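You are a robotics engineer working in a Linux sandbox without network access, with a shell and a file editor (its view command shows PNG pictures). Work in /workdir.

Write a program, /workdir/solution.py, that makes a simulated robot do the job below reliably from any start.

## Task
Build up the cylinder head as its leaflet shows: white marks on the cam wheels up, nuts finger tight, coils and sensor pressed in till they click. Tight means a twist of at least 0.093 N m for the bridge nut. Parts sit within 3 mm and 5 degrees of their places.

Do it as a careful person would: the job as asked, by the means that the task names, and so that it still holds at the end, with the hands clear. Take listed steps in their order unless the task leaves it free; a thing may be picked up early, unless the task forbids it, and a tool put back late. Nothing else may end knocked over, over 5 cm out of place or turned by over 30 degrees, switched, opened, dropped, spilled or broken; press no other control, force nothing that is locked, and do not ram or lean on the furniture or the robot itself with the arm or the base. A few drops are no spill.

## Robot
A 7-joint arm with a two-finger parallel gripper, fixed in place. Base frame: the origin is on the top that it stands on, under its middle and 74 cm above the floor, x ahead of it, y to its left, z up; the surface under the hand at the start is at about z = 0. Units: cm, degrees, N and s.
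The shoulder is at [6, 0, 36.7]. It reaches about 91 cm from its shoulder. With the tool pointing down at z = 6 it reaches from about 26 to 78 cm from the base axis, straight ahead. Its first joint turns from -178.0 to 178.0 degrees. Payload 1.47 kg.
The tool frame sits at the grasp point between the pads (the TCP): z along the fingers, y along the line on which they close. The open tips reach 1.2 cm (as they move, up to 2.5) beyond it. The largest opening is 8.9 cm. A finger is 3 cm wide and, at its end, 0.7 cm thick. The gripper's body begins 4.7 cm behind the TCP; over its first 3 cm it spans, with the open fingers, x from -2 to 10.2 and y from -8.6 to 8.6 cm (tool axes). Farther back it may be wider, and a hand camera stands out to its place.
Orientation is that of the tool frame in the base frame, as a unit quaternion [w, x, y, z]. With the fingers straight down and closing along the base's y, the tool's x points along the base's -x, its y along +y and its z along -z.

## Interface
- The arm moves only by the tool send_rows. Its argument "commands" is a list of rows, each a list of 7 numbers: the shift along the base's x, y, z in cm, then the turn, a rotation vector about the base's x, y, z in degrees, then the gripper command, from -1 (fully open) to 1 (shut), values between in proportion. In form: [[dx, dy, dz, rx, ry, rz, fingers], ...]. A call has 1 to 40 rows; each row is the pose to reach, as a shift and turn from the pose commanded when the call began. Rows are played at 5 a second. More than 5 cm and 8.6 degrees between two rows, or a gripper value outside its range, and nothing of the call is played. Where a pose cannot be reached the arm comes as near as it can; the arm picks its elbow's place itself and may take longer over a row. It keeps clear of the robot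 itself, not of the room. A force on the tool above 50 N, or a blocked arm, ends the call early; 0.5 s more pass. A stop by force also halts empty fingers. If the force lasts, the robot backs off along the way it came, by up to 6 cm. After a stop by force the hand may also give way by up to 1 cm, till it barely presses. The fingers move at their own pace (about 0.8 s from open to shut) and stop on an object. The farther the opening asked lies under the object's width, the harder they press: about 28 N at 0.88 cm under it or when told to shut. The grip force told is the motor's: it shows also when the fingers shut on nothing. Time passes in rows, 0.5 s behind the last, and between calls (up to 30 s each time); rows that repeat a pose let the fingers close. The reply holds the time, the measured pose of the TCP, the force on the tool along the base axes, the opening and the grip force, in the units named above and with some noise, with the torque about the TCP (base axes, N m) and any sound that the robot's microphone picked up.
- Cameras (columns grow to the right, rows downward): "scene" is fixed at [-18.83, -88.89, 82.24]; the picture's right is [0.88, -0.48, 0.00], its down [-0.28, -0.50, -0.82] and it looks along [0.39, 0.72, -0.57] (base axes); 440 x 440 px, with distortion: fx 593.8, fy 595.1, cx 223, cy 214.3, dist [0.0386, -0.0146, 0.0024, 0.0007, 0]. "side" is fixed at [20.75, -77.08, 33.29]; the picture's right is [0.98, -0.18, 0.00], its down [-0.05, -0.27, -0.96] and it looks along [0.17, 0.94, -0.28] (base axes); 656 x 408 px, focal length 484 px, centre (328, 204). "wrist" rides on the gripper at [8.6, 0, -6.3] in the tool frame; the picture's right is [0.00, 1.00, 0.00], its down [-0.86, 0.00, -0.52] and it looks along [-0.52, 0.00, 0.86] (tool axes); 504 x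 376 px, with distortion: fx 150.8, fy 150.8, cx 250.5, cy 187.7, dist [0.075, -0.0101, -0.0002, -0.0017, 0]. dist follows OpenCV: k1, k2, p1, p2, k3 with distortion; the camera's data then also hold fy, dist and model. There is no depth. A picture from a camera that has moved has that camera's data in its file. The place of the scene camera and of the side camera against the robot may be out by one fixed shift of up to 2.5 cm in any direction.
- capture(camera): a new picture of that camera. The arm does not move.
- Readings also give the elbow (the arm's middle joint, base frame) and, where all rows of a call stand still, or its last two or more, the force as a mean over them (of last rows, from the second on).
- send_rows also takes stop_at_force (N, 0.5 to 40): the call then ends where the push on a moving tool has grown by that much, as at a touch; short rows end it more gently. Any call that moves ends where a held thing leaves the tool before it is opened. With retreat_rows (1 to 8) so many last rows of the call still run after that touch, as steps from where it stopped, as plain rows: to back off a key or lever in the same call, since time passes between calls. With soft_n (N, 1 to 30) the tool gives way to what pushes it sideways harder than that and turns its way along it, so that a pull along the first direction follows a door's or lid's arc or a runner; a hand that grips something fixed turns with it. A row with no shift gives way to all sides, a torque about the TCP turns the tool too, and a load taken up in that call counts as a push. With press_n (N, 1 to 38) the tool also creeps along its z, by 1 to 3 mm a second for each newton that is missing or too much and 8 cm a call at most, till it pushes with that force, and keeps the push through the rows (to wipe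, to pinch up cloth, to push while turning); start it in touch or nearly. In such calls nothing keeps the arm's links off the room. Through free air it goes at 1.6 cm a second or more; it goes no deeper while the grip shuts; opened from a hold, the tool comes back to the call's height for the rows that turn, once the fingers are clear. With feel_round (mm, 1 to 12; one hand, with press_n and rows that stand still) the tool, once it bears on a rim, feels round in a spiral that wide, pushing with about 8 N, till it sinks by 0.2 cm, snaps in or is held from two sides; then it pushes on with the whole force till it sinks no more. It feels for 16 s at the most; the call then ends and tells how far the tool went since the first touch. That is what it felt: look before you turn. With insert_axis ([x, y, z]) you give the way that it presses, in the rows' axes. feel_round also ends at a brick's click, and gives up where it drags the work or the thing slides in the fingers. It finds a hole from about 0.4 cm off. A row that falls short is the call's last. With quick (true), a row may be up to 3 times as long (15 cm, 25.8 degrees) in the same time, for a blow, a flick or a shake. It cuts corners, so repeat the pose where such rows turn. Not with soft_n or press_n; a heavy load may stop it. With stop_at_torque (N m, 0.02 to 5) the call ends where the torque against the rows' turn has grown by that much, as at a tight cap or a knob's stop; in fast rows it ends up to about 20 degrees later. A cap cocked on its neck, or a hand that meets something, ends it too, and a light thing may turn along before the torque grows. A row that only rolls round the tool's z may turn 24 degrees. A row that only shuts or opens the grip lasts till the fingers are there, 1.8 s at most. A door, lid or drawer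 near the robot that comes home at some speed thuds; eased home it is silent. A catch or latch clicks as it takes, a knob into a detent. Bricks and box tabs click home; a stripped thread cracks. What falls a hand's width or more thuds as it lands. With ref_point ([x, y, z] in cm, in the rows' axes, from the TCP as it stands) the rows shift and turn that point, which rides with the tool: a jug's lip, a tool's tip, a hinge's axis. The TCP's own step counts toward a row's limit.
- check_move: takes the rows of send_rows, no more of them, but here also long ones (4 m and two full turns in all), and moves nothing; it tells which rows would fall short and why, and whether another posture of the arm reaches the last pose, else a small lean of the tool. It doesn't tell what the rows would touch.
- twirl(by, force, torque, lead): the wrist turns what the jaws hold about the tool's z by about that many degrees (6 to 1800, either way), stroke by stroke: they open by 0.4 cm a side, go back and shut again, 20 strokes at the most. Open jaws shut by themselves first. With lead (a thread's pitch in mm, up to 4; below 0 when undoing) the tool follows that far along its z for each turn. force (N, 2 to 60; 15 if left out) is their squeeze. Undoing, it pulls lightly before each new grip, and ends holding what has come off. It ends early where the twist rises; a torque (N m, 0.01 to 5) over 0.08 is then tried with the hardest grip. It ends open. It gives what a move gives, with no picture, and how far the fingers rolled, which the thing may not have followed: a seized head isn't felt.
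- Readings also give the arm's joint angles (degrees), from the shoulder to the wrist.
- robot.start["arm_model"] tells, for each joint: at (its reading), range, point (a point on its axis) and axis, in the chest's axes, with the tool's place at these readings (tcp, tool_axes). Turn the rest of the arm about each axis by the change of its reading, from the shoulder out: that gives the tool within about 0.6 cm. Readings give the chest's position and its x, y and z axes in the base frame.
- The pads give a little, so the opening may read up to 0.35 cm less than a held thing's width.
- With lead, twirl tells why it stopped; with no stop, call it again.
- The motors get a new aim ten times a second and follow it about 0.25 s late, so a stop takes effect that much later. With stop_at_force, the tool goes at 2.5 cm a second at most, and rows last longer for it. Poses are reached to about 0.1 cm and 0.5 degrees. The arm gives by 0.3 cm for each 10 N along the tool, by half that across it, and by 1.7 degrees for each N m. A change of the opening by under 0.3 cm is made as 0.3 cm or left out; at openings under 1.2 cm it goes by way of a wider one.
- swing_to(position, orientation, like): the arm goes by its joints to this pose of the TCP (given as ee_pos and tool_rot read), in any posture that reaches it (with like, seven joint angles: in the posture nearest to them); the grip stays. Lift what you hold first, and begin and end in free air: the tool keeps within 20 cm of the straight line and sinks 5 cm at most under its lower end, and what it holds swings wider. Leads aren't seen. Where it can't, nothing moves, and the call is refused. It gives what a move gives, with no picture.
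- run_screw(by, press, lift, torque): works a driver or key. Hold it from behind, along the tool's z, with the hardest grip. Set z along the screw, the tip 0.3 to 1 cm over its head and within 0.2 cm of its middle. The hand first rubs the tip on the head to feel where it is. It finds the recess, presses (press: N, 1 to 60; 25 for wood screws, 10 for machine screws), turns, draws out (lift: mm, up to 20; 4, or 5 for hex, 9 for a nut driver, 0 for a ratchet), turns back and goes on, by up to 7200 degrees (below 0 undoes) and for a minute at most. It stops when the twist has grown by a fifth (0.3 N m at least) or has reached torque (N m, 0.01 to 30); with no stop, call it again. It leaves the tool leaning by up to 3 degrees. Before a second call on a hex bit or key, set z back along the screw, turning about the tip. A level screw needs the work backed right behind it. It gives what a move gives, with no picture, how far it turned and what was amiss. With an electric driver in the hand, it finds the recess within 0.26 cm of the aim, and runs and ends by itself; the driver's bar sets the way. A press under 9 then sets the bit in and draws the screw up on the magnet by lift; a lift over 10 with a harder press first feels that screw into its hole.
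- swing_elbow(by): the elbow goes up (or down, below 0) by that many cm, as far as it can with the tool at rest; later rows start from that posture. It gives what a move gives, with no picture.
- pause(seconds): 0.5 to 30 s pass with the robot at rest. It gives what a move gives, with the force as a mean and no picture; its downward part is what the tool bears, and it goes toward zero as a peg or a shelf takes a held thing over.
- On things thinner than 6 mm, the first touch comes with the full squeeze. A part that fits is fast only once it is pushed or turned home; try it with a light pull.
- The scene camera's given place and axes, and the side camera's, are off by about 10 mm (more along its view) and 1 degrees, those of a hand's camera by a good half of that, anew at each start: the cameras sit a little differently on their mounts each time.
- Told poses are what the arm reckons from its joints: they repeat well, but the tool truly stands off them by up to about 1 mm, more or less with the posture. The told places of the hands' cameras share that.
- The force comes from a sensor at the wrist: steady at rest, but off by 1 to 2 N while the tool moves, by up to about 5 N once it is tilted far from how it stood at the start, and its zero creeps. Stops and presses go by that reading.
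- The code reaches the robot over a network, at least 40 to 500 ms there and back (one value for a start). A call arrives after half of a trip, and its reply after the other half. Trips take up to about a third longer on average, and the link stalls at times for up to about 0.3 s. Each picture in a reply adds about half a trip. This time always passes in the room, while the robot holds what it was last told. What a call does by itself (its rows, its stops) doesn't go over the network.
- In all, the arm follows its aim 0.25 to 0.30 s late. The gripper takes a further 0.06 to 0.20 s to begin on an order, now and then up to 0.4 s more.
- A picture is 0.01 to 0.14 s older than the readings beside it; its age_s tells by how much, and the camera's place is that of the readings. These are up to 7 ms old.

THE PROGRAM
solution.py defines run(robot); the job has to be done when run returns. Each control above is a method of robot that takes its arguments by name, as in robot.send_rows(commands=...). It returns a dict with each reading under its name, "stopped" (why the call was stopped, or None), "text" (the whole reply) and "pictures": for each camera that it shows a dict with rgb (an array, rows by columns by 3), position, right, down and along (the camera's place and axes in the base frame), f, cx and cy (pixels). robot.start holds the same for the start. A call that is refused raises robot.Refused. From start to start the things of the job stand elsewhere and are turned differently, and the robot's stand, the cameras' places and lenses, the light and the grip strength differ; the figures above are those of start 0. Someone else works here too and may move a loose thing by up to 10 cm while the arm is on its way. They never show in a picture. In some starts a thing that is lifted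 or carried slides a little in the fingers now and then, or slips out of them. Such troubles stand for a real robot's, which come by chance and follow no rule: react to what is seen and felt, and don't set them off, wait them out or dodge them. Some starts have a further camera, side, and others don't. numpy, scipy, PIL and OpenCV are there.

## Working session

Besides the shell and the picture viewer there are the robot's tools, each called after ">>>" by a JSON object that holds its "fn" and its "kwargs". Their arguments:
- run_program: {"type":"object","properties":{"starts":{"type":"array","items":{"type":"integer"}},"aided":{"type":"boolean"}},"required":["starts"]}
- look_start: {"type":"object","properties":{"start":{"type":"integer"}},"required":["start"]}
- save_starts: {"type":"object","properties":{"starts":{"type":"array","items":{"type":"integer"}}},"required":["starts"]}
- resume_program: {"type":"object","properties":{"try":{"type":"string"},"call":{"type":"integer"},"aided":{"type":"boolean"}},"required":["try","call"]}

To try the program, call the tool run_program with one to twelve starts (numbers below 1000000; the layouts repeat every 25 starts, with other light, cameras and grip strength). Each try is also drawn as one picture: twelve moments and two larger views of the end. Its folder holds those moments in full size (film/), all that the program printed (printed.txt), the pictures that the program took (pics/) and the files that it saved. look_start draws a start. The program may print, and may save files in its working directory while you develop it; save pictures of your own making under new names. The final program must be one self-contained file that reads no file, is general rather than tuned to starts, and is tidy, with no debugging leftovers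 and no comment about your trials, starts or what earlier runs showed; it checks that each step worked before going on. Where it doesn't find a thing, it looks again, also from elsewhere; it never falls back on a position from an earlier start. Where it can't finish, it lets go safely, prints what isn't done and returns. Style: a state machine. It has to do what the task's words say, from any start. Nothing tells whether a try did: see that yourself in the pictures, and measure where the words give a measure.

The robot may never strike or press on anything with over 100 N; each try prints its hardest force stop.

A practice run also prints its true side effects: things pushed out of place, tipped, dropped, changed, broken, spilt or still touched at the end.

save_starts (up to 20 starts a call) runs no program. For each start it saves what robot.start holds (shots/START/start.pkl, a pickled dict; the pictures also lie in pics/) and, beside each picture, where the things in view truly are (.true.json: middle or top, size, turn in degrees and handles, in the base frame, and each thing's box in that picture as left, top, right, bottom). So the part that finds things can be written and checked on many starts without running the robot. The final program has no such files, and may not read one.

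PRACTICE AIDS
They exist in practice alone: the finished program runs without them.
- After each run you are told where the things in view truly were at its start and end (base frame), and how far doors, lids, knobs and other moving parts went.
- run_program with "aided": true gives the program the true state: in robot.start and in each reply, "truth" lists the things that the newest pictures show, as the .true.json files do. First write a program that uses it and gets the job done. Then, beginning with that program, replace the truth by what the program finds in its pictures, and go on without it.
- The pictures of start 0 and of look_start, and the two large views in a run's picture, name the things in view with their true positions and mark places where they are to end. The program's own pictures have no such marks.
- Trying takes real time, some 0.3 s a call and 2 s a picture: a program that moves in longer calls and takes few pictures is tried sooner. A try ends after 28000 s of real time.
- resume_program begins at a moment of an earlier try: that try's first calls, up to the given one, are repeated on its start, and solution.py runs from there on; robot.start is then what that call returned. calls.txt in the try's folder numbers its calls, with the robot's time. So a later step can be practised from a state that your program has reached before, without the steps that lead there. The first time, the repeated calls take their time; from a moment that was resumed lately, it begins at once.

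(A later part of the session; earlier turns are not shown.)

```bash
cd /workdir && wc -l src/*.py && cat src/55_search.py
```

```text
    20 src/00_head.py
   221 src/10_geometry.py
   136 src/20_robot.py
   257 src/30_things.py
   125 src/40_view.py
   123 src/50_fit.py
   207 src/55_search.py
    90 src/57_examine.py
   160 src/60_paths.py
   272 src/62_grips.py
    79 src/63_scene.py
   288 src/64_plans.py
    58 src/65_viewpoints.py
   160 src/70_arm.py
    69 src/75_nut.py
   635 src/80_job.py
  2900 total


# ---------------------------------------------------------------------------------------------------------
# Finding things by their colours
# ---------------------------------------------------------------------------------------------------------

class Evidence:
    """What several views together show at points in space, leaving out what known solids hide."""

    def __init__(self, views, solids):
        self.views, self.solids = views, []
        self.depths = [view.depths([solid.grown(0.25) for solid in view.hand]) for view in views]
        self.cover(solids)

    def cover(self, solids):
        self.solids += solids
        grown = [solid.grown(0.25) for solid in solids]
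        self.depths = [np.minimum(depths, view.depths(grown)) for view, depths in zip(self.views, self.depths)]

    def shows(self, colour, points, unseen=0.5):
        """How surely the points show the colour, from 0 to 1."""
        weights = np.full(points.shape[:-1], 6e-5)
        total = unseen * weights
        for view, depths in zip(self.views, self.depths):
            local = view.local(points).astype(np.float32)
            pixels, distance = view.pixels(local), np.sqrt(np.einsum("...i,...i", local, local))
            inside = view.inside(pixels)
            column, row = np.moveaxis((pixels * inside[..., None] + 0.5).astype(np.int32), -1, 0)
            weight = (inside & (distance < depths[row // 2, column // 2])) / distance ** 2
            total, weights = total + weight * view.colours[colour][row, column] / 255, weights + weight
        return total / weights

    def agreement(self, marks, poses):
        """How well the views bear out the marks at each pose, from 0 to 1."""
        scores = np.ones(len(poses))
        for mark in marks:
            shown = self.shows(mark.colour, apply(poses, mark.points), 0.25 * mark.share).mean(-1)
            scores *= np.minimum(shown / mark.share, 1) if mark.present else 1 - shown
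        return scores ** (1 / len(marks))


def apart(points, scores, distance, count):
    """Indices of the best points, no two of them nearer than the distance."""
    left, chosen = np.argsort(-scores), []
    while len(left) and len(chosen) < count:
        chosen.append(left[0])
        left = left[length(points[left] - points[left[0]]) > distance]
    return np.array(chosen, int)


def rough_poses(kind, rest, evidence, area, count):
    """The poses, in one way of resting, that agree best with the views on a coarse grid over the area."""
    anchor = apply(rest.pose, kind.marks[0].points[0])
    spots = area.spots(kind.grain) + anchor[2] * Z
    shown = evidence.shows(kind.marks[0].colour, spots, 0.0)
    spots = spots[np.argsort(-shown)[:min(np.sum(shown > 0.35), 1500)]]
    radius = max(length(apply(rest.pose, mark.points)[:, :2] - anchor[:2]).max() for mark in kind.marks)
    yaws = spread(0, 360, np.degrees(1.6 * kind.grain / radius))[:-1] if radius > 3 else [0.0]
    poses = moved(turn(Z, yaws) @ moved(rest.pose, -anchor), spots[:, None]).reshape(-1, 4, 4)
    scores = np.ones(len(poses))
    for mark in kind.marks:
        thinned = Mark(mark.colour, mark.points[::len(poses) * len(mark.points) // 200000 + 1], mark.present, mark.share)
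        scores *= evidence.agreement([thinned], poses) + 0.02
        kept = np.argsort(-scores)[:max(len(poses) // 4, 3000)]
        poses, scores = poses[kept], scores[kept]
    ends = apply(poses, np.array([mark.points[-1] for mark in kind.marks])).reshape(len(poses), 3 * len(kind.marks))
    return poses[apart(ends, scores, 4 * kind.grain, count)], radius


def lying_axis(thing):
    return thing.pose[:3, 2] if thing.kind.is_round and abs(thing.pose[2, 2]) < 0.9 else thing.pose[:3, 0]


def level_frame(thing):
    """A frame at the thing's middle: z up, x along the way that the thing lies."""
    return shift(*thing.middle) @ turn(Z, heading(lying_axis(thing)))


def settle(thing, solids):
    """Lays a thing that leans on nothing just as it has to rest on the bench, since pictures tell its height less well."""
    kind, frame = thing.kind, level_frame(thing)
    resting = min((Thing(kind, rest.pose) for rest in (*kind.rests, *kind.upsets)),
                  key=lambda other: abs(other.middle[2] - thing.middle[2]) + 4 * abs(other.pose[2, 2] - thing.pose[2, 2]))
    rise, pitch = resting.middle[2] - thing.middle[2], angle_between(lying_axis(resting), Z) - angle_between(lying_axis(thing), Z)
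    if rise > -0.5 and abs(pitch) < 6 and ball_room(thing.pose, kind.balls, solids) > 0.5:
        thing.pose = frame @ shift(z=rise) @ turn(Y, pitch) @ inverse(frame) @ thing.pose


def polish(thing, evidence, radius):
    """Moves the thing to where its marks agree best with the views, and tells how well they do."""
    kind, random, frame = thing.kind, np.random.default_rng(0), level_frame(thing)
    reach = np.r_[2 * kind.grain, 2 * kind.grain, thing.rest.slack, np.degrees(3 * kind.grain / radius)]
    best = np.zeros((1, 6))
    for width in (0.45, 0.25, 0.12):
        tries = np.r_[best, np.clip(best[random.integers(len(best), size=120)] + width * random.normal(size=(120, 6)), -1, 1)]
        poses = frame @ nudge(tries * reach) @ inverse(frame) @ thing.pose
        scores = evidence.agreement(kind.marks, poses) - 0.02 * np.mean(tries[:, 2:5] ** 2, 1)
        best = tries[np.argsort(-scores)[:10]]
    thing.pose = frame @ nudge(best.mean(0) * reach) @ inverse(frame) @ thing.pose
    return scores.max()


def candidates(kind, evidence, area, count):
    """Things of the kind that the views suggest in the area, with their scores, the likeliest first."""
    found = []
    for rest in kind.rests:
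        poses, radius = rough_poses(kind, rest, evidence, area, count)
        for thing in [Thing(kind, pose, rest) for pose in poses[evidence.agreement(kind.marks, poses) > 0.35]]:
            found.append((polish(thing, evidence, radius), thing))
    return sorted(found, key=lambda pair: -pair[0])


class Area:
    """A convex part of the bench, given by points that it holds."""

    def __init__(self, points, margin=0.0):
        around = (np.asarray(points)[:, None, :2] + ring(max(margin, 0.01), 0, 16)[:, :2]).reshape(-1, 2)
        self.hull, self.inset = ConvexHull(around), max(-margin, 0.0)

    def depth(self, points):
        """How far inside its border the points lie."""
        return -(points[..., :2] @ self.hull.equations[:, :2].T + self.hull.equations[:, 2]).max(-1) - self.inset

    def spots(self, step):
        low, high = self.hull.min_bound, self.hull.max_bound
        spots = lattice(spread(low[0], high[0], step), spread(low[1], high[1], step))
        return spots[self.depth(spots) > 0]


def bench_area(evidence):
    """The part of the bench that the views show within the arm's reach."""
    axis = spread(-100, 100, 1.5)
    spots = lattice(axis + SHOULDER[0], axis)
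    wooden = (evidence.shows(Colour.BENCH, spots, 0.0) > 0.6) & (length(spots - SHOULDER * X) < 100)
    wooden = cv2.morphologyEx(wooden.reshape(len(axis), -1).astype(np.uint8), cv2.MORPH_OPEN, np.ones((3, 3), np.uint8))
    return Area(spots[wooden.ravel() > 0], -1.0)


def fit_resting(thing, views, blockers, settled=False):
    """Fits the edges of a thing that rests on the bench; see fit_edges. Once it is `settled`, its height and pitch stay."""
    grain, slack = thing.kind.grain * (1.2 if settled else 1.0), np.multiply(thing.rest.slack, Y if settled else 1)
    yaw = 0.0 if thing.kind.is_round and abs(thing.pose[2, 2]) > 0.9 else np.degrees(2 * grain / thing.kind.size)
    return fit_edges(thing, views, np.r_[grain, grain, slack, yaw], level_frame(thing), blockers)


def overlap(thing, solids):
    """How deep the thing reaches into the solids, apart from the end of it that stands in a holder."""
    centres, radii = apply(thing.pose, thing.kind.balls[:, :3]), thing.kind.balls[:, 3]
    free = centres[:, 2] > thing.rest.enclosed
    return -clearance(centres[free], radii[free], solids, 0.0)


def has_room(thing, solids, leeway=0.9):
    return bool(overlap(thing, solids) < leeway)


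def find(kind, evidence, area, count=1):
    """Up to `count` things of the kind that both colours and edges bear out; each gets its `score`."""
    likely, found = [], []
    for colours, thing in candidates(kind, evidence, area, count + 3):
        if colours > 0.5 and len(likely) < 2 * count + 4 and has_room(thing, evidence.solids, 1.6):
            edges = fit_resting(thing, evidence.views, evidence.solids) or 0.0
            thing.score = evidence.agreement(kind.marks, thing.pose[None])[0] * (0.5 + 0.5 * edges)
            likely += [thing] * has_room(thing, evidence.solids)
    for thing in sorted(likely, key=lambda thing: -thing.score):
        if len(found) < count and all(overlap(thing, other.solids) < 0.4 for other in found):
            found.append(thing)
    return found


def share_showing(colour, points, views, blockers, farthest):
    """The share of the points in sight that show the colour, or None if too few of them are in sight."""
    total, count = 0.0, 0
    for view in views:
        near = points[length(points - view.eye) < farthest]
        seen = near[view.sees(near, [solid.grown(0.4) for solid in blockers])]
        total += np.sum(sample(view.colours[colour], view.pixels(view.local(seen)))) / 255 if len(seen) else 0
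        count += len(seen)
    return total / count if count >= len(points) else None


def is_gone(thing, views, blockers):
    """Whether the views show the bare bench where it is thought to be."""
    bare = False
    for mark in [mark for mark in thing.kind.marks if mark.present]:
        own, bench = (share_showing(colour, apply(thing.pose, mark.points), views, blockers, 60 * thing.kind.grain)
                      for colour in (mark.colour, Colour.BENCH))
        if own is not None and own > 0.4 * mark.share:
            return False
        bare |= own is not None and own < 0.25 * mark.share and bench > 0.6
    return bare


def calibrate(head, views, blockers):
    """Fits the head and the camera's correction together, and tells what share of the head's edges is found."""
    camera, rough, results = views[0].camera, head.pose, []
    for depth in (0.0, -1.4, 1.4):
        head.pose, camera.correction = rough, shift(z=depth)
        for scale in (1.0, 0.5):
            edges = fit_edges(head, views, scale * np.array([1.2, 1.2, 0, 0, 0, 3]), None, blockers,
                              scale * np.array([0.8, 0.8, 0.9, 1.4, 1.4, 1.4]))
        results.append((edges or 0.0, head.pose, camera.correction))
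    _, head.pose, camera.correction = max(results, key=lambda result: result[0])
    boss = replace(HEAD, outlines=HEAD.outlines[-2:])
    head.pose = max((head.pose, head.pose @ turn(Z, 180.0)),
                    key=lambda pose: fit_edges(Thing(boss, pose), views, np.zeros(6), None, blockers) or 0.0)
    return fit_edges(head, views, [0.3, 0.3, 0, 0, 0, 0.6], None, blockers, [0.2, 0.2, 0.2, 0.4, 0.4, 0.4]) or 0.0
```

```bash
cd /workdir && cat src/80_job.py
```

```text
# ---------------------------------------------------------------------------------------------------------
# The job
# ---------------------------------------------------------------------------------------------------------

MARK_AIM, MARK_LIMIT = 1.5, 4.5
SETBACKS_PER_SEAT, PRESSES = 20, 2
MISFITS_TO_REGRIP, MISFITS_TO_DISTRUST = 3, 5  # after so many, a part is gripped anew, or its pose in the fingers is doubted
SEARCH_ROUNDS = ((18, 5), (32, 8), (200, 14))
OBLIQUE = unit(ring(1.0, 1.0, 4))
POKES = apply(turn(Z, -90.0), np.r_[ring(0.15, 0, 6), ring(0.28, 0, 9)])  # where a tappet that meets the bore's rim is tried next


class State(Enum):
    SURVEY = auto()      # find the head and everything else, and measure the camera's mounting
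    CHOOSE = auto()      # decide on the next step
    SEARCH = auto()      # look for things that are not where they were
    EXAMINE = auto()     # see which way up a part lies that was found again
    PUSH = auto()        # push a part out to where it can be gripped
    PICK = auto()        # grip a part and lift it
    CARRY = auto()       # take it over its seat or over a free spot
    SET_DOWN = auto()    # put it on the bench to grip it anew
    INSERT = auto()      # lower it into its seat
    START_NUT = auto()   # turn a nut till its thread has taken
    TIGHTEN = auto()     # run it down and tighten it
    PRESS = auto()       # press a part home
    CHECK = auto()       # see that the part sits as it should
    READ_MARKS = auto()  # see that the white marks are up; work on the head can roll the camshafts
    TURN_CAM = auto()    # turn a camshaft by its wheel
    RECOVER = auto()     # get clear after a setback
    FINISH = auto()      # clear the hand and report
    DONE = auto()


@dataclass
class Quest:
    """A search for a kind of thing round a spot. It widens with each round and keeps its views.

    A part that was lost `over_seat` may have dropped into it.
    """
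    kind: Kind
    spot: np.ndarray
    rounds: int = 0
    over_seat: bool = False
    views: list = field(default_factory=list)


class Job:
    def __init__(self, robot):
        self.arm, self.scene = Arm(robot), None
        self.seat = self.plan = self.way = self.grip = self.quest = self.fault = None
        self.angles = {}
        self.setbacks = self.misfits = self.presses = self.turns = 0
        self.unchecked = self.regripping = False

    def run(self, state=State.SURVEY):
        while state is not State.DONE:
            log_state(self, state)
            try:
                state = getattr(self, state.name.lower())()
            except Setback as setback:
                print(f"{state.name.lower()}: {setback}")
                self.setbacks += 1
                state = State.RECOVER if self.setbacks <= SETBACKS_PER_SEAT else State.FINISH

    def fail(self, fault):
        self.fault = fault
        return State.FINISH

    # ----- getting about -----

    def arrive(self, lane, tool, load=NO_LOAD):
        """Swings to the top of a lane; tells whether the arm can go down it to the tool pose."""
        obstacles = self.scene.swing_obstacles(7.5 if len(load) else 11.0)
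        return self.arm.swing(lane.joints, obstacles, load) and self.arm.reaches([*lane.stops[::-1], tool])

    def arrive_at_one(self, visits):
        """Swings over the first of the visits that the arm can make, and returns that one, or None."""
        return next((visit for visit in itertools.islice(visits, 4) if self.arrive(visit.lane, visit.tool)), None)

    # ----- looking round -----

    def look_from(self, stops, obstacles):
        return [self.arm.look() for joints in tour(self.arm.joints, stops) if self.arm.swing(joints, obstacles)]

    def look_over(self, area, known, most):
        """New views of an area of the bench, chosen to add most to the known ones."""
        blockers, points = STAND + self.scene.solids(*self.scene.loose), area.spots(3.5) + 1.5 * Z
        points = points[(clearance(points[:, None], 0.0, blockers) > 0) & (length(points - SHOULDER * X) < 88)]
        azimuth, radius = product(np.arange(-135.0, 136, 15), [30.0, 42, 54, 64])
        places = apply(turn(Z, azimuth) @ shift(radius, 0, 22), 0 * X) + SHOULDER * X
        places = places[length(places[:, None, :2] - points[:, :2]).min(1, initial=np.inf) < 16]
        obstacles = self.scene.swing_obstacles(15.0)
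        choices = viewpoints(places, np.arange(0, 360, 60), obstacles)
        return self.look_from(covering_postures(choices, points, blockers, known, most), obstacles)

    def look_at_head(self):
        obstacles, stops = self.scene.swing_obstacles(14.5), []
        for yaw, side, height in zip(np.arange(0.0, 360, 45), [6, 6, -6, -6] * 2, [18.5, 24] * 4):
            places = apply(shift(*self.scene.head.pose[:3, 3]) @ turn(Z, yaw), lattice([-5, -9, -1], [side, 0, -side], height))
            stops += list(viewpoints(places, [yaw], obstacles)[:1])
        return self.look_from(stops, obstacles)

    def close_views(self, thing, focus, directions, nearest):
        """Takes, one by one, close views of a point of a thing from those of the directions that can be had."""
        arm = self.arm
        arm.set_fingers(FULL_GAP)
        for direction in directions:
            visit = self.arrive_at_one(close_viewpoints(self.scene, thing, focus, direction, nearest))
            if visit:
                arm.descend(*visit.lane.stops[-2::-1], visit.tool)
                view = arm.look()
                arm.retreat()
                yield view

    def survey(self):
        arm, unknown = self.arm, [layer(28.0)]
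        arm.go(moved(arm.pose, max(35 - arm.pose[2, 3], 0) * Z))
        azimuths = np.arange(-105.0, 106, 30) + 10 * (self.setbacks % 3)
        tools = moved(turn(Z, azimuths) @ shift(43, 0, 34) @ turn(Z, -90.0 + 60 * self.setbacks) @ POINTING_DOWN, SHOULDER * X)
        joints, costs = best_postures(tools, unknown)
        views = self.look_from(sorted(joints[np.isfinite(costs)], key=lambda q: q[0] + q[2]), unknown)
        arm.camera.balance(views)
        evidence = Evidence(views, list(STAND))
        area = bench_area(evidence)
        leaflets = find(LEAFLET, evidence, area)
        evidence.cover([solid for leaflet in leaflets for solid in leaflet.solids])
        heads = find(HEAD, evidence, area)
        if not heads or not leaflets:
            raise Setback("the head or its leaflet was not found")
        scene = self.scene = Scene(heads[0], leaflets[0], area)
        views += self.look_at_head()
        blockers = STAND + scene.leaflet.solids
        scene.head = (find(HEAD, Evidence(views, list(blockers)), Area([scene.head.middle], 12)) or heads)[0]
        share = calibrate(scene.head, views, blockers)
        log("head", share, scene.head.pose[:2, 3], heading(scene.head.pose[:3, 0]), arm.camera.correction[:3, 3], turn_between(np.eye(4), arm.camera.correction))
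        if share < 0.45:
            self.scene = None
            raise Setback("the head could not be measured")
        fit_resting(scene.leaflet, views, STAND + scene.head.solids)
        scene.area = bench_area(Evidence(views, STAND + scene.solids()))
        views += self.look_over(scene.area, views, 10)
        scene.find_missing(views, scene.area)
        log_scene(self, views)
        return State.CHOOSE

    def search(self):
        scene, quest, spots = self.scene, self.quest, self.scene.area.spots(2.0)
        radius, count = SEARCH_ROUNDS[min(quest.rounds, len(SEARCH_ROUNDS) - 1)]
        near = spots[length((spots - quest.spot)[:, :2]) < radius]
        area = Area(near, 1.0) if len(near) > 30 else scene.area
        if quest.rounds >= len(SEARCH_ROUNDS):
            self.setbacks += 4
            scene.reconsider(quest.views, quest.kind)
        self.arm.set_fingers(FULL_GAP)
        views = self.look_over(area, quest.views, count)
        quest.rounds, quest.views = quest.rounds + 1, quest.views[-count:] + views
        for thing in scene.gone(views):
            log("  gone", thing.kind.name, thing.middle)
            scene.lose(thing)
        scene.unsure += [thing for thing in scene.find_missing(quest.views, area, quest.kind) if thing.kind in SECTIONS]
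        log_scene(self, quest.views)
        return State.CHOOSE if self.setbacks <= SETBACKS_PER_SEAT else State.FINISH

    def examine(self):
        """Looks at the part from above, and then along and across the way that it seems to lie."""
        scene, quest = self.scene, self.quest
        thing, far = scene.unsure.pop(), quest.views
        kind, solids, nearest, upset = thing.kind, scene.solids(thing), 8.0 + thing.kind.size, thing.kind in scene.upset
        views = list(self.close_views(thing, thing.middle, [Z], nearest))
        anchor = Area([apply(thing.pose, kind.marks[0].points[0])], 2.0)
        seen = as_it_lies((find(kind, Evidence(views + far, STAND + solids), anchor) or [thing])[0], views or far, solids, upset)
        log("  first", angle_between(seen.pose[:3, 2], Z), seen.score, seen.middle - thing.middle)
        views += self.close_views(thing, seen.middle, OBLIQUE @ level_frame(seen)[:3, :3].T, nearest)
        views += far * (len(views) < 2)
        seen = as_it_lies(seen, views, solids, upset)
        log_examined(self, thing, seen, views)
        scene.loose.remove(thing)
        colours = Evidence(views, STAND + solids).agreement(kind.marks, seen.pose[None])[0]
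        if seen.score * max(colours, 0.33) > 0.2 and has_room(seen, STAND + solids):
            scene.loose.append(replace(seen, examined=True))
            return State.CHOOSE
        scene.mistaken.append(thing)
        scene.unsure += [thing for thing in scene.find_missing(far, Area([quest.spot], 20), kind) if thing.kind in SECTIONS]
        if not scene.unsure:
            quest.views, quest.rounds = [], 0
        raise Setback(f"no {kind.name} is where one seemed to be")

    def look_for(self, thing, reason):
        """Has a loose thing looked for anew."""
        self.scene.lose(thing)
        self.quest = Quest(thing.kind, thing.middle)
        raise Setback(f"the {thing.kind.name} {reason}")

    def confirm(self, thing, views):
        """Measures a part that is about to be touched. Unless it was just examined, it has to be in sight and match well."""
        solids = STAND + self.scene.solids(thing)
        log_before = thing.middle
        edges = fit_resting(thing, views, solids, settled=True)
        if edges is None and thing.examined:
            return
        edges, colours = edges or 0.0, Evidence(views, solids).agreement(thing.kind.marks, thing.pose[None])[0]
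        log("  confirm", edges, colours, thing.middle, thing.middle - log_before, log_truth(self, thing))
        if edges < 0.22 or not thing.examined and (colours < 0.4 or edges < (0.5 if thing.kind in (TAPPET, NUT) else 0.3)):
            self.look_for(thing, "is not where it was")

    def locate_head(self, views):
        """The head's pose as the views show it round the seat, or as it was if they do not tell."""
        scene, head = self.scene, self.scene.assembly()
        held = placed(self.seat.kind.solids, views[-1].tool @ inverse(self.grip.tool)) if self.grip else []
        blockers = STAND + scene.solids(scene.head, *scene.fitted.values()) + held
        edges = fit_edges(head, views, [0.25, 0.25, 0.2, 0, 0, 0.3], shift(*(head.pose @ self.seat.pose)[:3, 3]), blockers)
        log("  head", edges, (head.pose @ self.seat.pose - scene.head.pose @ self.seat.pose)[:3, 3], log_truth(self, scene.head))
        return head.pose if (edges or 0.0) > 0.3 else scene.head.pose

    # ----- deciding -----

    def choose(self):
        scene, quest = self.scene, self.quest
        self.seat = next((seat for seat in SEATS if seat not in scene.fitted), None)
        if self.seat is None:
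            return State.FINISH
        if scene.unsure:
            return State.EXAMINE
        if quest and (not quest.rounds or scene.missing(quest.kind) and quest.rounds < len(SEARCH_ROUNDS)):
            return State.SEARCH
        if quest and quest.over_seat and scene.missing(quest.kind):
            self.quest = None
            self.count_as_fitted()
            return State.CHECK
        if not scene.parts(self.seat.kind):
            if not quest or quest.kind is not self.seat.kind:
                self.quest = Quest(self.seat.kind, scene.head.middle, len(SEARCH_ROUNDS) - 1)
            return State.SEARCH
        clearing = self.seat.kind is INLET_CAM and self.setbacks < SETBACKS_PER_SEAT / 2 and clearing_step(scene)
        self.quest, self.plan = None, clearing or plan_for(scene, self.seat, self.regripping)
        if self.plan is None:
            self.setbacks += 4
            self.look_for(scene.parts(self.seat.kind)[0], "cannot be taken to its seat")
        log_plan(self)
        return State.PICK if isinstance(self.plan, Transfer) else State.PUSH

    # ----- taking parts -----

    def approach(self, thing, lane, tool):
        """Goes down the lane to just short of a part, and returns the tool pose that suits where it is seen to be."""
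        held_as, views = inverse(thing.pose) @ tool, [self.arm.look()]
        self.confirm(thing, views)
        for other in self.scene.gone(views) if not self.setbacks else ():
            if length(other.middle - thing.middle) < 16 + other.kind.size:
                self.quest = Quest(other.kind, other.middle)
                raise Setback(f"the {other.kind.name} seems to have been moved")
        tool, planned = thing.pose @ held_as, tool
        if length(tool[:3, 3] - planned[:3, 3]) > 1.0 or length(turn_between(tool, planned)) > 10:
            raise Setback(f"the {thing.kind.name} lies differently")
        self.arm.descend(*lane.stops[-2::-1], moved(tool, 3.0 * unit(lane.stops[0][:3, 3] - planned[:3, 3])))
        views.append(self.arm.look())
        self.confirm(thing, views)
        return thing.pose @ held_as

    def push(self):
        arm, push, visit = self.arm, self.plan, self.plan.visit
        self.scene.pushes.append(push)
        arm.set_fingers(0.0)
        if not self.arrive(visit.lane, visit.tool):
            raise Setback(f"the {push.thing.kind.name} is out of reach")
        tool = self.approach(push.thing, visit.lane, visit.tool)
        arm.trail.append(arm.pose)
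        if arm.get_to(tool):
            tool = arm.pose
            arm.trail.append(tool)
            if not push.by_top:
                arm.feel(moved(tool, push.stroke), force=9, step=0.25)
            elif arm.feel(moved(tool, -1.4 * Z), force=3, step=0.1):
                arm.trail.append(moved(tool, push.stroke * [1, 1, 0]))
                arm.stand(4, press_n=4, insert_axis=[0, 0, -1])
                arm.line(moved(arm.pose, push.stroke * [1, 1, 0]), step=0.3, press_n=4, insert_axis=[0, 0, -1])
        log("  pushed", arm.pose[:3, 3] - tool[:3, 3], arm.force, arm.stopped)
        self.look_for(push.thing, "was pushed out, to be gripped")

    def pick(self):
        arm, plan, thing = self.arm, self.plan, self.plan.thing
< truncated lines 284-329 >
...return view

    def has_slid(self):
        """Whether the held part sits too differently from what was planned."""
        error = inverse(self.plan.grip.tool) @ self.grip.tool
        return length(error[:3, 3]) > 0.45 or length(turn_between(np.eye(4), error)) > 5

    def carry(self):
        arm, plan, thing = self.arm, self.plan, self.plan.thing
        self.look_at_grip()
        if self.has_slid():
            plan.grip = replace(self.grip, fits=can_fit(thing.kind, self.grip.tool))
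        for _ in range(6):
            if not plan.end.way(plan.grip) or not plan.stage and (not plan.grip.fits or self.misfits >= MISFITS_TO_REGRIP):
                thing.pose = arm.pose @ inverse(self.grip.tool)
                detour = staged_transfer(self.scene, thing, None, [plan.grip], None)
                if detour is None:
                    break
                plan.end, plan.stage = detour.end, detour.stage
            self.way = plan.end.way(plan.grip)
            if self.arrive(self.way.loaded, self.way.tool, load_of(thing.kind, self.grip)):
                return State.SET_DOWN if plan.stage else State.INSERT
            plan.end.reject(plan.grip)
        raise Setback(f"no place was found for the {thing.kind.name}")

    # ----- putting parts down and in -----

    def let_go(self):
        """Opens the fingers, and keeps the empty hand's lane as the way back."""
        arm, self.grip = self.arm, None
        off = (arm.pose[:3, 3] - self.way.tool[:3, 3]) * [1, 1, 0]
        arm.trail = [moved(stop, off) for stop in self.way.empty.stops[::-1]]
        arm.set_fingers(self.way.opening)

    def count_as_fitted(self):
        self.scene.fitted[self.seat] = Thing(self.seat.kind, self.scene.head.pose @ self.seat.pose)
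        self.unchecked, self.presses, self.turns = True, 0, 0

    def leave_in_seat(self):
        self.count_as_fitted()
        self.let_go()
        self.arm.retreat()

    def lower_by_feel(self, *stops):
        """Lowers the hand through the stops and on down, till it or what it holds touches."""
        self.arm.trail.append(self.arm.pose)
        self.arm.feel(*stops, moved(stops[-1], -stops[-1][2, 3] * Z), force=3, step=0.15)

    def lower_to_stage(self):
        arm, way, stage = self.arm, self.way, self.plan.stage
        arm.descend(*[moved(stop, 1.0 * Z) for stop in way.loaded.stops[-2::-1]])
        self.look_at_grip()
        goal = way.part @ self.grip.tool
        goal = moved(goal, max((0.1 if stage.height else -0.3) - hand_room(goal, way.opening, [BENCH]), 0) * Z)
        arm.align(moved(goal, 1.2 * Z))
        if arm.feel(moved(goal, (0.0 if stage.height else -0.6) * Z), force=3, step=0.12) and arm.pose[2, 3] > goal[2, 3] + 0.9:
            raise Setback("the spot for setting the part down is taken")
        log("  down", arm.pose[:3, 3] - goal[:3, 3], arm.stopped)

    def set_down(self):
        arm, way, stage, kind = self.arm, self.way, self.plan.stage, self.plan.thing.kind
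        thing, distrusted = Thing(kind, moved(way.part, -stage.height * Z), stage.rest), self.misfits >= MISFITS_TO_DISTRUST
        try:
            if distrusted:
                self.lower_by_feel(*way.loaded.stops[::-1])
            else:
                self.lower_to_stage()
        except Setback:
            self.scene.lost.append(thing)
            self.plan.end.ways[self.plan.grip], self.misfits = None, self.misfits + 2
            raise
        self.scene.loose.append(thing)
        if distrusted or stage is not stages_of(kind)[0]:
            self.scene.lose(thing)
            self.scene.upset.add(kind)
            self.quest = Quest(kind, thing.middle)
        self.setbacks, self.regripping = self.setbacks + 1, True
        if stage.on_edge:
            self.grip = None
            arm.set_fingers(arm.gap + SNUG)
            arm.go(moved(arm.pose, 0.1 * Z - 2.0 * unit(arm.pose[:3, 2] * [1, 1, 0])), step=0.15)
        self.let_go()
        arm.retreat()
        return State.CHOOSE

    def insert(self):
        arm, way, seat = self.arm, self.way, self.seat
        views = [self.look_at_grip()]
        if not self.has_slid():
            arm.descend(*way.loaded.stops[-2::-1])
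            views.append(self.look_at_grip())
        self.misfits += 1
        if self.has_slid() or self.misfits > MISFITS_TO_DISTRUST:
            raise Setback(f"the {seat.kind.name} slid in the fingers")
        goal = self.locate_head(views) @ inverse(self.scene.head.pose) @ way.part @ self.grip.tool
        arm.align(moved(goal, (seat.entry - seat.release + 0.5) * Z))

        idle, (force, step) = arm.force[2], (4, 0.07) if seat.kind is NUT else (9, 0.1)

        def height():
            return arm.pose[2, 3] - goal[2, 3]

        def lower():
            depth = height() + (0.0 if seat.kind is TAPPET else 0.9)
            return arm.feel(moved(arm.pose, -depth * Z), force=force, step=step) or arm.force[2] > idle + 2.5

        touched = lower()
        log("  lowered", touched, height(), arm.force, arm.gap)
        for offset in POKES if seat.kind is TAPPET else ():
            if height() > 0.4 and self.holds():
                arm.go(moved(arm.pose, 0.3 * Z))
                arm.align(moved(goal, offset + height() * Z))
                lower()
                log("  poked", offset, height(), arm.force)
        if height() > 0.4 and self.holds() and seat.kind not in (TAPPET, NUT):
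            arm.stand(6, press_n=5, insert_axis=[0, 0, -1], feel_round=5)
            log("  felt round", height(), arm.pose[:2, 3] - goal[:2, 3], arm.force, arm.stopped)
            touched = height() < 0.4 or lower()
            log("  lowered", touched, height(), arm.force, arm.gap)
        arm.trail.append(moved(arm.pose, 2.0 * Z))
        if height() > 0.45 or not self.holds() or not touched and seat.kind is not TAPPET:
            raise Setback(f"the {seat.kind.name} did not go in")
        if seat.kind is NUT:
            return State.START_NUT
        self.leave_in_seat()
        return State.PRESS if seat.clicks and not arm.clicked else State.CHECK

    def nut_axis(self):
        return apply(self.arm.pose @ inverse(self.grip.tool), 0 * X)

    def start_nut(self):
        """Turns the nut back a little and then on, under a light push, till a light pull no longer lifts it."""
        arm, touching = self.arm, self.arm.pose
        low, high = turning_room(touching, arm.joints, self.nut_axis(), NUT_OPENING, self.scene.obstacles())
        for offset in np.r_[[0 * X], ring(0.2, 0, 4)]:
            start = moved(touching, offset)
            if offset.any():
                arm.align(moved(start, 0.5 * Z))
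                arm.feel(moved(start, -0.5 * Z), force=3, step=0.12)
            for angle in (max(min(-25, high - 60), low), 60.0):
                arm.sweep(circled(arm.pose, self.nut_axis(), np.linspace(0, angle, 9)), press_n=3, insert_axis=[0, 0, -1])
            arm.go(moved(arm.pose, 0.1 * Z))
            log_before = arm.pose[2, 3]
            taken = arm.feel(moved(arm.pose, 0.5 * Z), force=3, step=0.08)
            log("  thread", taken, log_before - touching[2, 3], arm.pose[2, 3] - touching[2, 3], arm.force, arm.gap)
            if not self.holds():
                break
            if taken:
                arm.go(moved(arm.pose, -0.1 * Z))
                return State.TIGHTEN
        raise Setback("the nut's thread did not take")

    def tighten(self):
        strokes, self.fault = Strokes(self.arm, self.nut_axis(), self.scene.obstacles()), "a nut is not tight"
        log("  room", strokes.low, strokes.high, self.arm.joints)
        try:
            if strokes.tighten():
                self.fault = None
            self.arm.set_fingers(NUT_OPENING)
            strokes.go(0.0)
        finally:
            self.leave_in_seat()
        return State.CHECK

    @contextmanager
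    def holding(self, thing, play):
        """Grips a fitted part for a while; before and after, the fingers stand open by `play` more than its width."""
        arm, opening = self.arm, SEATED_SECTIONS[thing.kind].width + play
        arm.set_fingers(opening)
        visit = self.arrive_at_one(holds_in_seat(self.scene, thing, opening))
        if not visit:
            raise Setback(f"the {thing.kind.name} is out of reach")
        arm.descend(*visit.lane.stops[-2::-1], visit.tool)
        arm.align(visit.tool)
        try:
            arm.set_fingers(0.0)
            log("  holding", arm.gap, arm.force, angle_between(visit.tool[:3, 2], -Z))
            yield
        finally:
            arm.set_fingers(opening)
        arm.retreat()

    def press(self):
        """A part that snaps in is pushed by the pads, which cushion the snap; by the tips only if the pads slide on it."""
        arm, seat, thing = self.arm, self.seat, self.scene.fitted[self.seat]
        self.presses += 1
        if seat.clicks and self.presses <= PRESSES:
            with self.holding(thing, WIDE):
                arm.press(47)
            return State.CHECK
        top = thing.middle + (thing.kind.middle[2] + seat.release + 0.4) * Z
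        arm.set_fingers(0.0)
        touch = self.arrive_at_one(touches(self.scene, thing, top[None], -0.6 * Z, tool_turns(() if seat.clicks else LEANS)))
        if not touch:
            raise Setback(f"the {thing.kind.name} is out of reach")
        arm.descend(*touch.lane.stops[-2::-1], moved(touch.tool, 1.5 * Z))
        if arm.feel(moved(touch.tool, -1.5 * Z), force=3, step=0.1):
            log("  top", arm.pose[2, 3] - touch.tool[2, 3], arm.force)
            arm.press(47 if seat.clicks else 10)
        arm.retreat()
        return State.CHECK

    # ----- checking -----

    def seen_in_seat(self, views):
        """The newly fitted part as the views show it, scored by its edges, and how far it stands above its seat."""
        thing, frame = self.scene.fitted[self.seat], self.locate_head(views) @ self.seat.pose
        seen, roll = Thing(thing.kind, frame, Rest(frame, (0.2, 1, 1), STUDS[0, 2])), 10 * (thing.kind in CAMS)
        seen.score = fit_edges(seen, views, [0.08 + roll / 50, 0.08, 0.7, roll, 0, 0], frame, STAND + self.scene.solids(thing)) or 0.0
        log("  check", len(views), seen.score, (inverse(frame) @ seen.pose)[:3, 3], turn_between(np.eye(4), inverse(frame) @ seen.pose)[0], log_truth(self, thing))
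        return seen, seen.pose[2, 3] - frame[2, 3]

    def check(self):
        scene, seat, thing = self.scene, self.seat, self.scene.fitted[self.seat]
        seen, height = self.seen_in_seat([self.arm.look()])
        if seen.score < 0.6 or abs(height) > 0.3 or self.fault:
            top = thing.middle + 0.8 * thing.kind.middle[2] * Z
            views = self.close_views(thing, top, OBLIQUE @ scene.head.pose[:3, :3].T, 8.0 + min(thing.kind.size, 6))
            views = list(itertools.islice(views, 2))
            seen, height = self.seen_in_seat(views) if views else (seen, height)
            log_views(self, "check", views)
        if seen.score < 0.3:
            del scene.fitted[seat]
            scene.upset.add(thing.kind)
            self.unchecked, self.fault, self.quest = False, None, Quest(thing.kind, thing.middle)
            raise Setback(f"the {thing.kind.name} is not in its seat")
        if self.fault:
            return State.FINISH
        home = self.arm.clicked and height < 0.9 if seat.clicks else height < 0.3
        if not home and self.presses < PRESSES * (1 + seat.clicks) and thing.kind not in (NUT, *CAMS):
            return State.PRESS
        if not home and (seat.clicks or height > 0.55):
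            return self.fail(f"a {thing.kind.name} is not home")
        return State.READ_MARKS

    def read_marks(self):
        scene, self.angles = self.scene, {}
        cams = [thing for thing in scene.fitted.values() if thing.kind in CAMS]
        if cams:
            focus = np.mean([apply(cam.pose, [-12.2, 0, 1.0]) for cam in cams], 0)
            directions = unit(lattice([-1, -0.5], [0, -0.5, 0.5], 1.2)) @ scene.head.pose[:3, :3].T
            for view in self.close_views(cams[0], focus, directions, 13.0):
                angles = {cam: mark_angle(cam, view, STAND + scene.solids(cam)) for cam in cams}
                self.angles = {cam: angle for cam, angle in angles.items() if angle is not None} | self.angles
                if len(self.angles) == len(cams):
                    break
        worst = max(map(abs, self.angles.values()), default=0.0)
        if worst > MARK_AIM and self.turns < (20 if worst > MARK_LIMIT else 4):
            return State.TURN_CAM
        if worst > MARK_LIMIT:
            return self.fail("a white mark is not up")
        self.setbacks, self.regripping, self.unchecked = 0, False, False
        return State.CHOOSE

    def turn_cam(self):
        arm, cam = self.arm, max(self.angles, key=lambda cam: abs(self.angles[cam]))
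        self.turns += 1
        with self.holding(cam, NARROW):
            angle = mark_angle(cam, arm.look(), STAND + self.scene.solids(cam))
            angle = np.clip(self.angles[cam] if angle is None else angle, -12, 12)
            arm.go(cam.pose @ turn(X, -angle) @ inverse(cam.pose) @ arm.pose)
            arm.rest()
        return State.READ_MARKS

    # ----- getting clear -----

    def recover(self):
        arm, scene = self.arm, self.scene
        if self.grip:
            arm.rest(1.0)
            if not self.holds():
                kind, spot = self.plan.thing.kind, arm.pose[:3, 3]
                near = length(spot[:2] - (scene.head.pose @ self.seat.pose)[:2, 3]) < 3 + kind.size
                scene.upset.add(kind)
                self.grip, self.quest = None, Quest(kind, spot, over_seat=near and kind is self.seat.kind and kind is not NUT)
        arm.retreat()
        if scene is None:
            return State.SURVEY
        if self.grip:
            return State.CARRY
        higher = moved(arm.pose, max(HOVER_HEIGHT + 3 - arm.pose[2, 3], 0) * Z)
        if hand_room(along([arm.pose, higher], 1.2), arm.gap, scene.obstacles()).min() > 0 and arm.reaches([higher]):
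            arm.go(higher)
        return State.CHECK if self.unchecked else State.CHOOSE

    def finish(self):
        arm = self.arm
        with suppress(Setback):
            arm.retreat()
            if self.grip:
                self.misfits = np.inf
                self.carry()
                self.set_down()
        with suppress(Setback):
            if self.grip:
                self.lower_by_feel(arm.pose)
                arm.set_fingers(self.grip.width + WIDE)
            arm.retreat()
            arm.go(moved(arm.pose, max(30 - arm.pose[2, 3], 0) * Z))
        left = [seat.kind.name for seat in SEATS if not self.scene or seat not in self.scene.fitted]
        undone = [self.fault] * bool(self.fault) + ["not fitted: " + ", ".join(left)] * bool(left)
        print("Not done: " + "; ".join(undone) if undone else "The cylinder head is built up.")
        return State.DONE


def run(robot):
    Job(robot).run()
```

```bash
cd /workdir && sed -n 278,332p src/80_job.py; cat src/63_scene.py src/57_examine.py
```

```text
                arm.line(moved(arm.pose, push.stroke * [1, 1, 0]), step=0.3, press_n=4, insert_axis=[0, 0, -1])
        log("  pushed", arm.pose[:3, 3] - tool[:3, 3], arm.force, arm.stopped)
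        self.look_for(push.thing, "was pushed out, to be gripped")

    def pick(self):
        arm, plan, thing = self.arm, self.plan, self.plan.thing
        self.scene.picks.append(thing.middle)
        while True:
            way = plan.start.way(plan.grip)
            if way is None:
                plan.grip.cost += 1.0
                raise Setback(f"the {thing.kind.name} is out of reach")
            arm.set_fingers(way.opening)
            if self.arrive(way.empty, way.tool):
                break
            plan.start.reject(plan.grip)
        tool = self.approach(thing, way.empty, way.tool)
        tool = moved(tool, max(0.1 - hand_room(tool, way.opening, [BENCH]), 0) * Z)
        arm.align(moved(tool, 2.0 * unit(way.empty.stops[0][:3, 3] - way.tool[:3, 3])))
        if not arm.get_to(tool):
            plan.grip.cost += 0.5
            self.look_for(thing, "has something in the fingers' way")
        arm.set_fingers(0.0)
        log("  shut", arm.gap, plan.grip.width, arm.pose[:3, 3] - tool[:3, 3], arm.force)
        if abs(arm.gap + 0.05 - plan.grip.width) > 0.4:
            arm.set_fingers(way.opening)
            plan.grip.cost += 0.5
            self.look_for(thing, "was not gripped as planned")
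        self.scene.loose.remove(thing)
        self.scene.mistaken.clear()
        view, held = arm.look(), Thing(thing.kind, thing.pose @ inverse(plan.start.pose) @ way.part)
        self.grip = replace(plan.grip, tool=inverse(pose_as_gripped(held, view, STAND + self.scene.solids())) @ view.tool)
        log_hand(self, view, "ref")
        self.misfits, arm.clicked, carried_by = 0, False, arm.pose[:3, 3] - way.tool[:3, 3]
        arm.trail = [moved(stop, carried_by * [1, 1, 0]) for stop in way.loaded.stops[::-1]]
        arm.retreat()
        return State.CARRY

    def holds(self):
        return self.arm.gap > 0.7

    def look_at_grip(self):
        """Brings the held part's pose in the fingers up to date, and returns the view that shows it."""
        view, kind = self.arm.look(), self.plan.thing.kind
        if not self.holds():
            raise Setback(f"the {kind.name} slipped out")
        log_hand(self, view, "now")
        held = seen_in_fingers(Thing(kind, view.tool @ inverse(self.grip.tool)), view)
        self.grip = replace(self.grip, tool=inverse(held.pose) @ view.tool)
        if abs(self.arm.gap - self.grip.width) > 0.8 or held.score < 0.2:
            self.misfits = max(self.misfits, MISFITS_TO_DISTRUST)
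        return view

    def has_slid(self):
        """Whether the held part sits too differently from what was planned."""


# ---------------------------------------------------------------------------------------------------------
# What is known of the bench
# ---------------------------------------------------------------------------------------------------------

class Scene:
    """The head, the leaflet, the loose things and the parts that are fitted.

    Things that are `lost` are kept clear of till they turn up again. `unsure` are finds that still need a close
    look, and `mistaken` those that it has not borne out since the last pick. `pushes` are those tried so far, and
    `picks` the spots at which a grip has been tried. Parts of the kinds in `upset` have fallen or been let go unseen.
    """

    def __init__(self, head, leaflet, area):
        self.head, self.leaflet, self.area = head, leaflet, area
        self.loose, self.fitted, self.lost, self.unsure = [], {}, [], []
        self.mistaken, self.pushes, self.picks, self.upset = [], [], [], set()

    def solids(self, *without):
        things = [self.head, self.leaflet, *self.loose, *self.fitted.values()]
        return [solid for thing in things if thing not in without for solid in thing.solids]

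    def obstacles(self, *without):
        """The things' solids, those of lost things, and the wall behind the leaflet."""
        wall = box((-40, -18.5), (-150, 150), (0, 150)).at(self.leaflet.pose)
        return self.solids(*without) + [solid for thing in self.lost for solid in thing.solids] + [wall]

    def swing_obstacles(self, height):
        """For swings, the space over the bench counts as taken up to a height."""
        return self.obstacles() + [layer(height)]

    def assembly(self):
        """The head and its fitted parts as one thing. The bridges sit exactly enough to aim by."""
        solids = [solid for seat in self.fitted for solid in placed(seat.kind.solids, seat.pose)]
        outlines = [solid for seat in self.fitted if seat.kind is BRIDGE for solid in placed(BRIDGE.outlines, seat.pose)]
        return Thing(replace(HEAD, solids=HEAD.solids + solids, outlines=HEAD.outlines + outlines), self.head.pose, self.head.rest)

    def parts(self, kind):
        return [thing for thing in self.loose if thing.kind is kind]

    def missing(self, kind):
        return STOCK[kind][0] - len(self.parts(kind)) - sum(seat.kind is kind for seat in self.fitted)

    def gone(self, views):
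        """The loose things that the views show to be no longer there."""
        return [thing for thing in self.loose if is_gone(thing, views, STAND + self.solids(thing))]

    def lose(self, thing):
        self.loose.remove(thing)
        self.lost.append(thing)

    def reconsider(self, views, kind):
        """Gives up parts that are thought to lie where the views clearly show one of the kind."""
        self.mistaken = []
        others = [thing for thing in self.loose if thing.kind in SECTIONS and thing.kind is not kind and not thing.examined]
        for found in find(kind, Evidence(views, STAND + self.solids(*others)), self.area, max(self.missing(kind), 0)):
            for other in others:
                likelier = found.score > max(STOCK[kind][1], other.score - 0.05)
                if likelier and other in self.loose and not has_room(found, other.solids, 0.5):
                    self.lose(other)

    def find_missing(self, views, area, sought=None):
        """Adds the missing things that the views show, and returns them. For the `sought` kind a faint likeness will do."""
        evidence, added = Evidence(views, STAND + self.solids()), []
        for kind, (_, least) in STOCK.items():
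            wrong = [thing.middle for thing in self.mistaken if thing.kind is kind]
            found = find(kind, evidence, area, self.missing(kind) + len(wrong)) if self.missing(kind) else []
            found = [thing for thing in found if thing.score > (0.33 if kind is sought else least)
                     and all(length(thing.middle - spot) > 1.5 for spot in wrong)]
            for thing in found[:self.missing(kind)]:
                self.loose.append(thing)
                added.append(thing)
                evidence.cover(thing.solids)
                alike = sorted((lost for lost in self.lost if lost.kind is kind), key=lambda lost: length(lost.middle - thing.middle))
                self.lost = [lost for lost in self.lost if lost not in alike[:1]]
        for thing in added:
            settle(thing, STAND + self.solids(thing))
        return added


# ---------------------------------------------------------------------------------------------------------
# Close looks: which way up a part lies, and how a fitted one sits
# ---------------------------------------------------------------------------------------------------------

SHIM_UNEVENNESS = 0.06


def ways_to_lie(thing, solids, upset):
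    """Guesses at how a part lies where it was seen: each way up, turned each way, on the bench or on what is there.

    It can only be upside down if a part of its kind has been `upset`.
    """
    kind, bearing = thing.kind, heading(level_frame(thing)[:3, 0])
    ground = 20 - min(solid.entry(thing.middle * [1, 1, 0] + 20 * Z, -Z[None])[0] for solid in solids + [BENCH] if not solid.round)
    leaning = ball_room(thing.pose, kind.balls, solids) < 0.5
    rests = [rest for rest in (*kind.rests, *kind.upsets) if upset or rest.pose[2, 2] > -0.9]
    for height, rest in itertools.product(np.unique([0.0, round(ground, 1)]), rests):
        standing = kind.is_round and abs(rest.pose[2, 2]) > 0.9
        slack = np.add(rest.slack, np.array([0.5, 12 * (standing or not kind.is_round), 12]) * (leaning or height > 0))
        for yaw in np.arange(0.0, 360, 360 if standing else 30 if kind.size < 3.5 else 180):
            pose = turn(Z, bearing + yaw) @ moved(rest.pose, height * Z)
            yield Thing(kind, moved(pose, (thing.middle - apply(pose, kind.middle)) * [1, 1, 0]), replace(rest, slack=slack))


def in_each_view(thing, views, blockers):
    """For each view that shows the thing: the view, the pose that suits it alone best, and the share of edges found."""
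    for view in views:
        seen = Thing(thing.kind, thing.pose)
        edges = fit_edges(seen, [view], [0.08, 0.08, 0.08, 0, 0, 0], None, blockers)
        if edges is not None:
            yield view, seen.pose, edges


def likeness(thing, views, blockers):
    """How well the views bear out the details of a thing at its pose, from 0 to 1; less if only its outline is in sight."""
    detail = Thing(thing.kind.detail or thing.kind, thing.pose)
    edges = np.mean([edges for _, _, edges in in_each_view(detail, views, blockers)]
                    or [0.6 * edges for _, _, edges in in_each_view(thing, views, blockers)] or [0.0])
    for mark in detail.kind.marks if thing.kind.detail else ():
        shown = share_showing(mark.colour, apply(thing.pose, mark.points), views, blockers, 60) or 0.0
        edges = (edges + min(shown / mark.share, 1)) / 2
    return edges


def unevenness(tappet, face, views, blockers):
    """How unevenly one of a tappet's ends is shaded: its flat shim hardly, its hollow much."""
    disc, found = np.r_[ring(0.9, 0, 16), ring(0.6, 0, 10), ring(0.3, 0, 5)], []
    for view, pose, _ in in_each_view(tappet, views, blockers):
        end = pose @ face
        shown = disc[view.sees(apply(end, disc), blockers)]
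        if angle_between(view.eye - end[:3, 3], end[:3, 2]) < 68 and len(shown) > 0.7 * len(disc):
            shades = sample(cv2.blur(view.rgb, (3, 3)), view.pixels(view.local(apply(end, shown)))).mean(-1)
            slope = shown + Z
            found.append(np.std(shades - slope @ np.linalg.lstsq(slope, shades, rcond=None)[0]) / (shades.mean() + 10))
    return np.median(found) if found else SHIM_UNEVENNESS


def as_it_lies(thing, views, solids, upset):
    """The way of lying that the views bear out best, as a thing whose score is its likeness."""
    blockers, tried = STAND + solids, []
    for guess in ways_to_lie(thing, solids, upset):
        tried.append((fit_resting(guess, views, blockers) or 0.0, guess))
    tried = sorted(tried, key=lambda pair: -pair[0])[:12]
    for _, guess in tried:
        guess.score = likeness(guess, views, blockers)
    best = max(tried, key=lambda pair: pair[0] + 2 * pair[1].score)[1]
    if best.kind is TAPPET and (upset or abs(best.pose[2, 2]) < 0.9):
        top, foot = (unevenness(best, face, views, blockers) for face in (shift(z=2.6), flipped(0.0)))
        log("  ends", top, foot)
        best.pose = best.pose @ flipped(2.6) if top > foot else best.pose
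    best.rest = replace(best.rest, slack=np.minimum(best.rest.slack, 0 if best.kind.is_round else 5))
    settle(best, blockers)
    return best


def mark_angle(cam, view, blockers):
    """The angle about a fitted camshaft's axis by which its white mark is off the top; None if the view does not tell."""
    frame, rolls, best, angle = cam.pose @ shift(-11.55), np.arange(-180.0, 180.0, 3.0), 0.45, None
    face = apply(cam.pose @ turn(X, rolls), lattice(-12.15, [-0.3, 0, 0.3], [2.45, 2.6, 2.75])).reshape(-1, 3)
    whiteness = sample(view.rgb, view.pixels(view.local(face))).min(-1) * view.sees(face, blockers)
    whitest = rolls[np.argmax(whiteness.reshape(len(rolls), -1).mean(1) * (1 - np.abs(rolls) / 600))]
    for guess in whitest + np.array([0.0, -9.0, 9.0]):
        wheel = Thing(cam.kind.detail, cam.pose @ turn(X, guess))
        edges = fit_edges(wheel, [view], [0.25, 0.12, 0.08, 8, 0, 0], frame, blockers) or 0.0
        if edges > best:
            best, angle = edges + 0.03, float(turn_between(frame, wheel.pose) @ frame[:3, 0])
    log("  mark", cam.kind.name[:2], angle, best, log_tilt(cam))
    return angle
```

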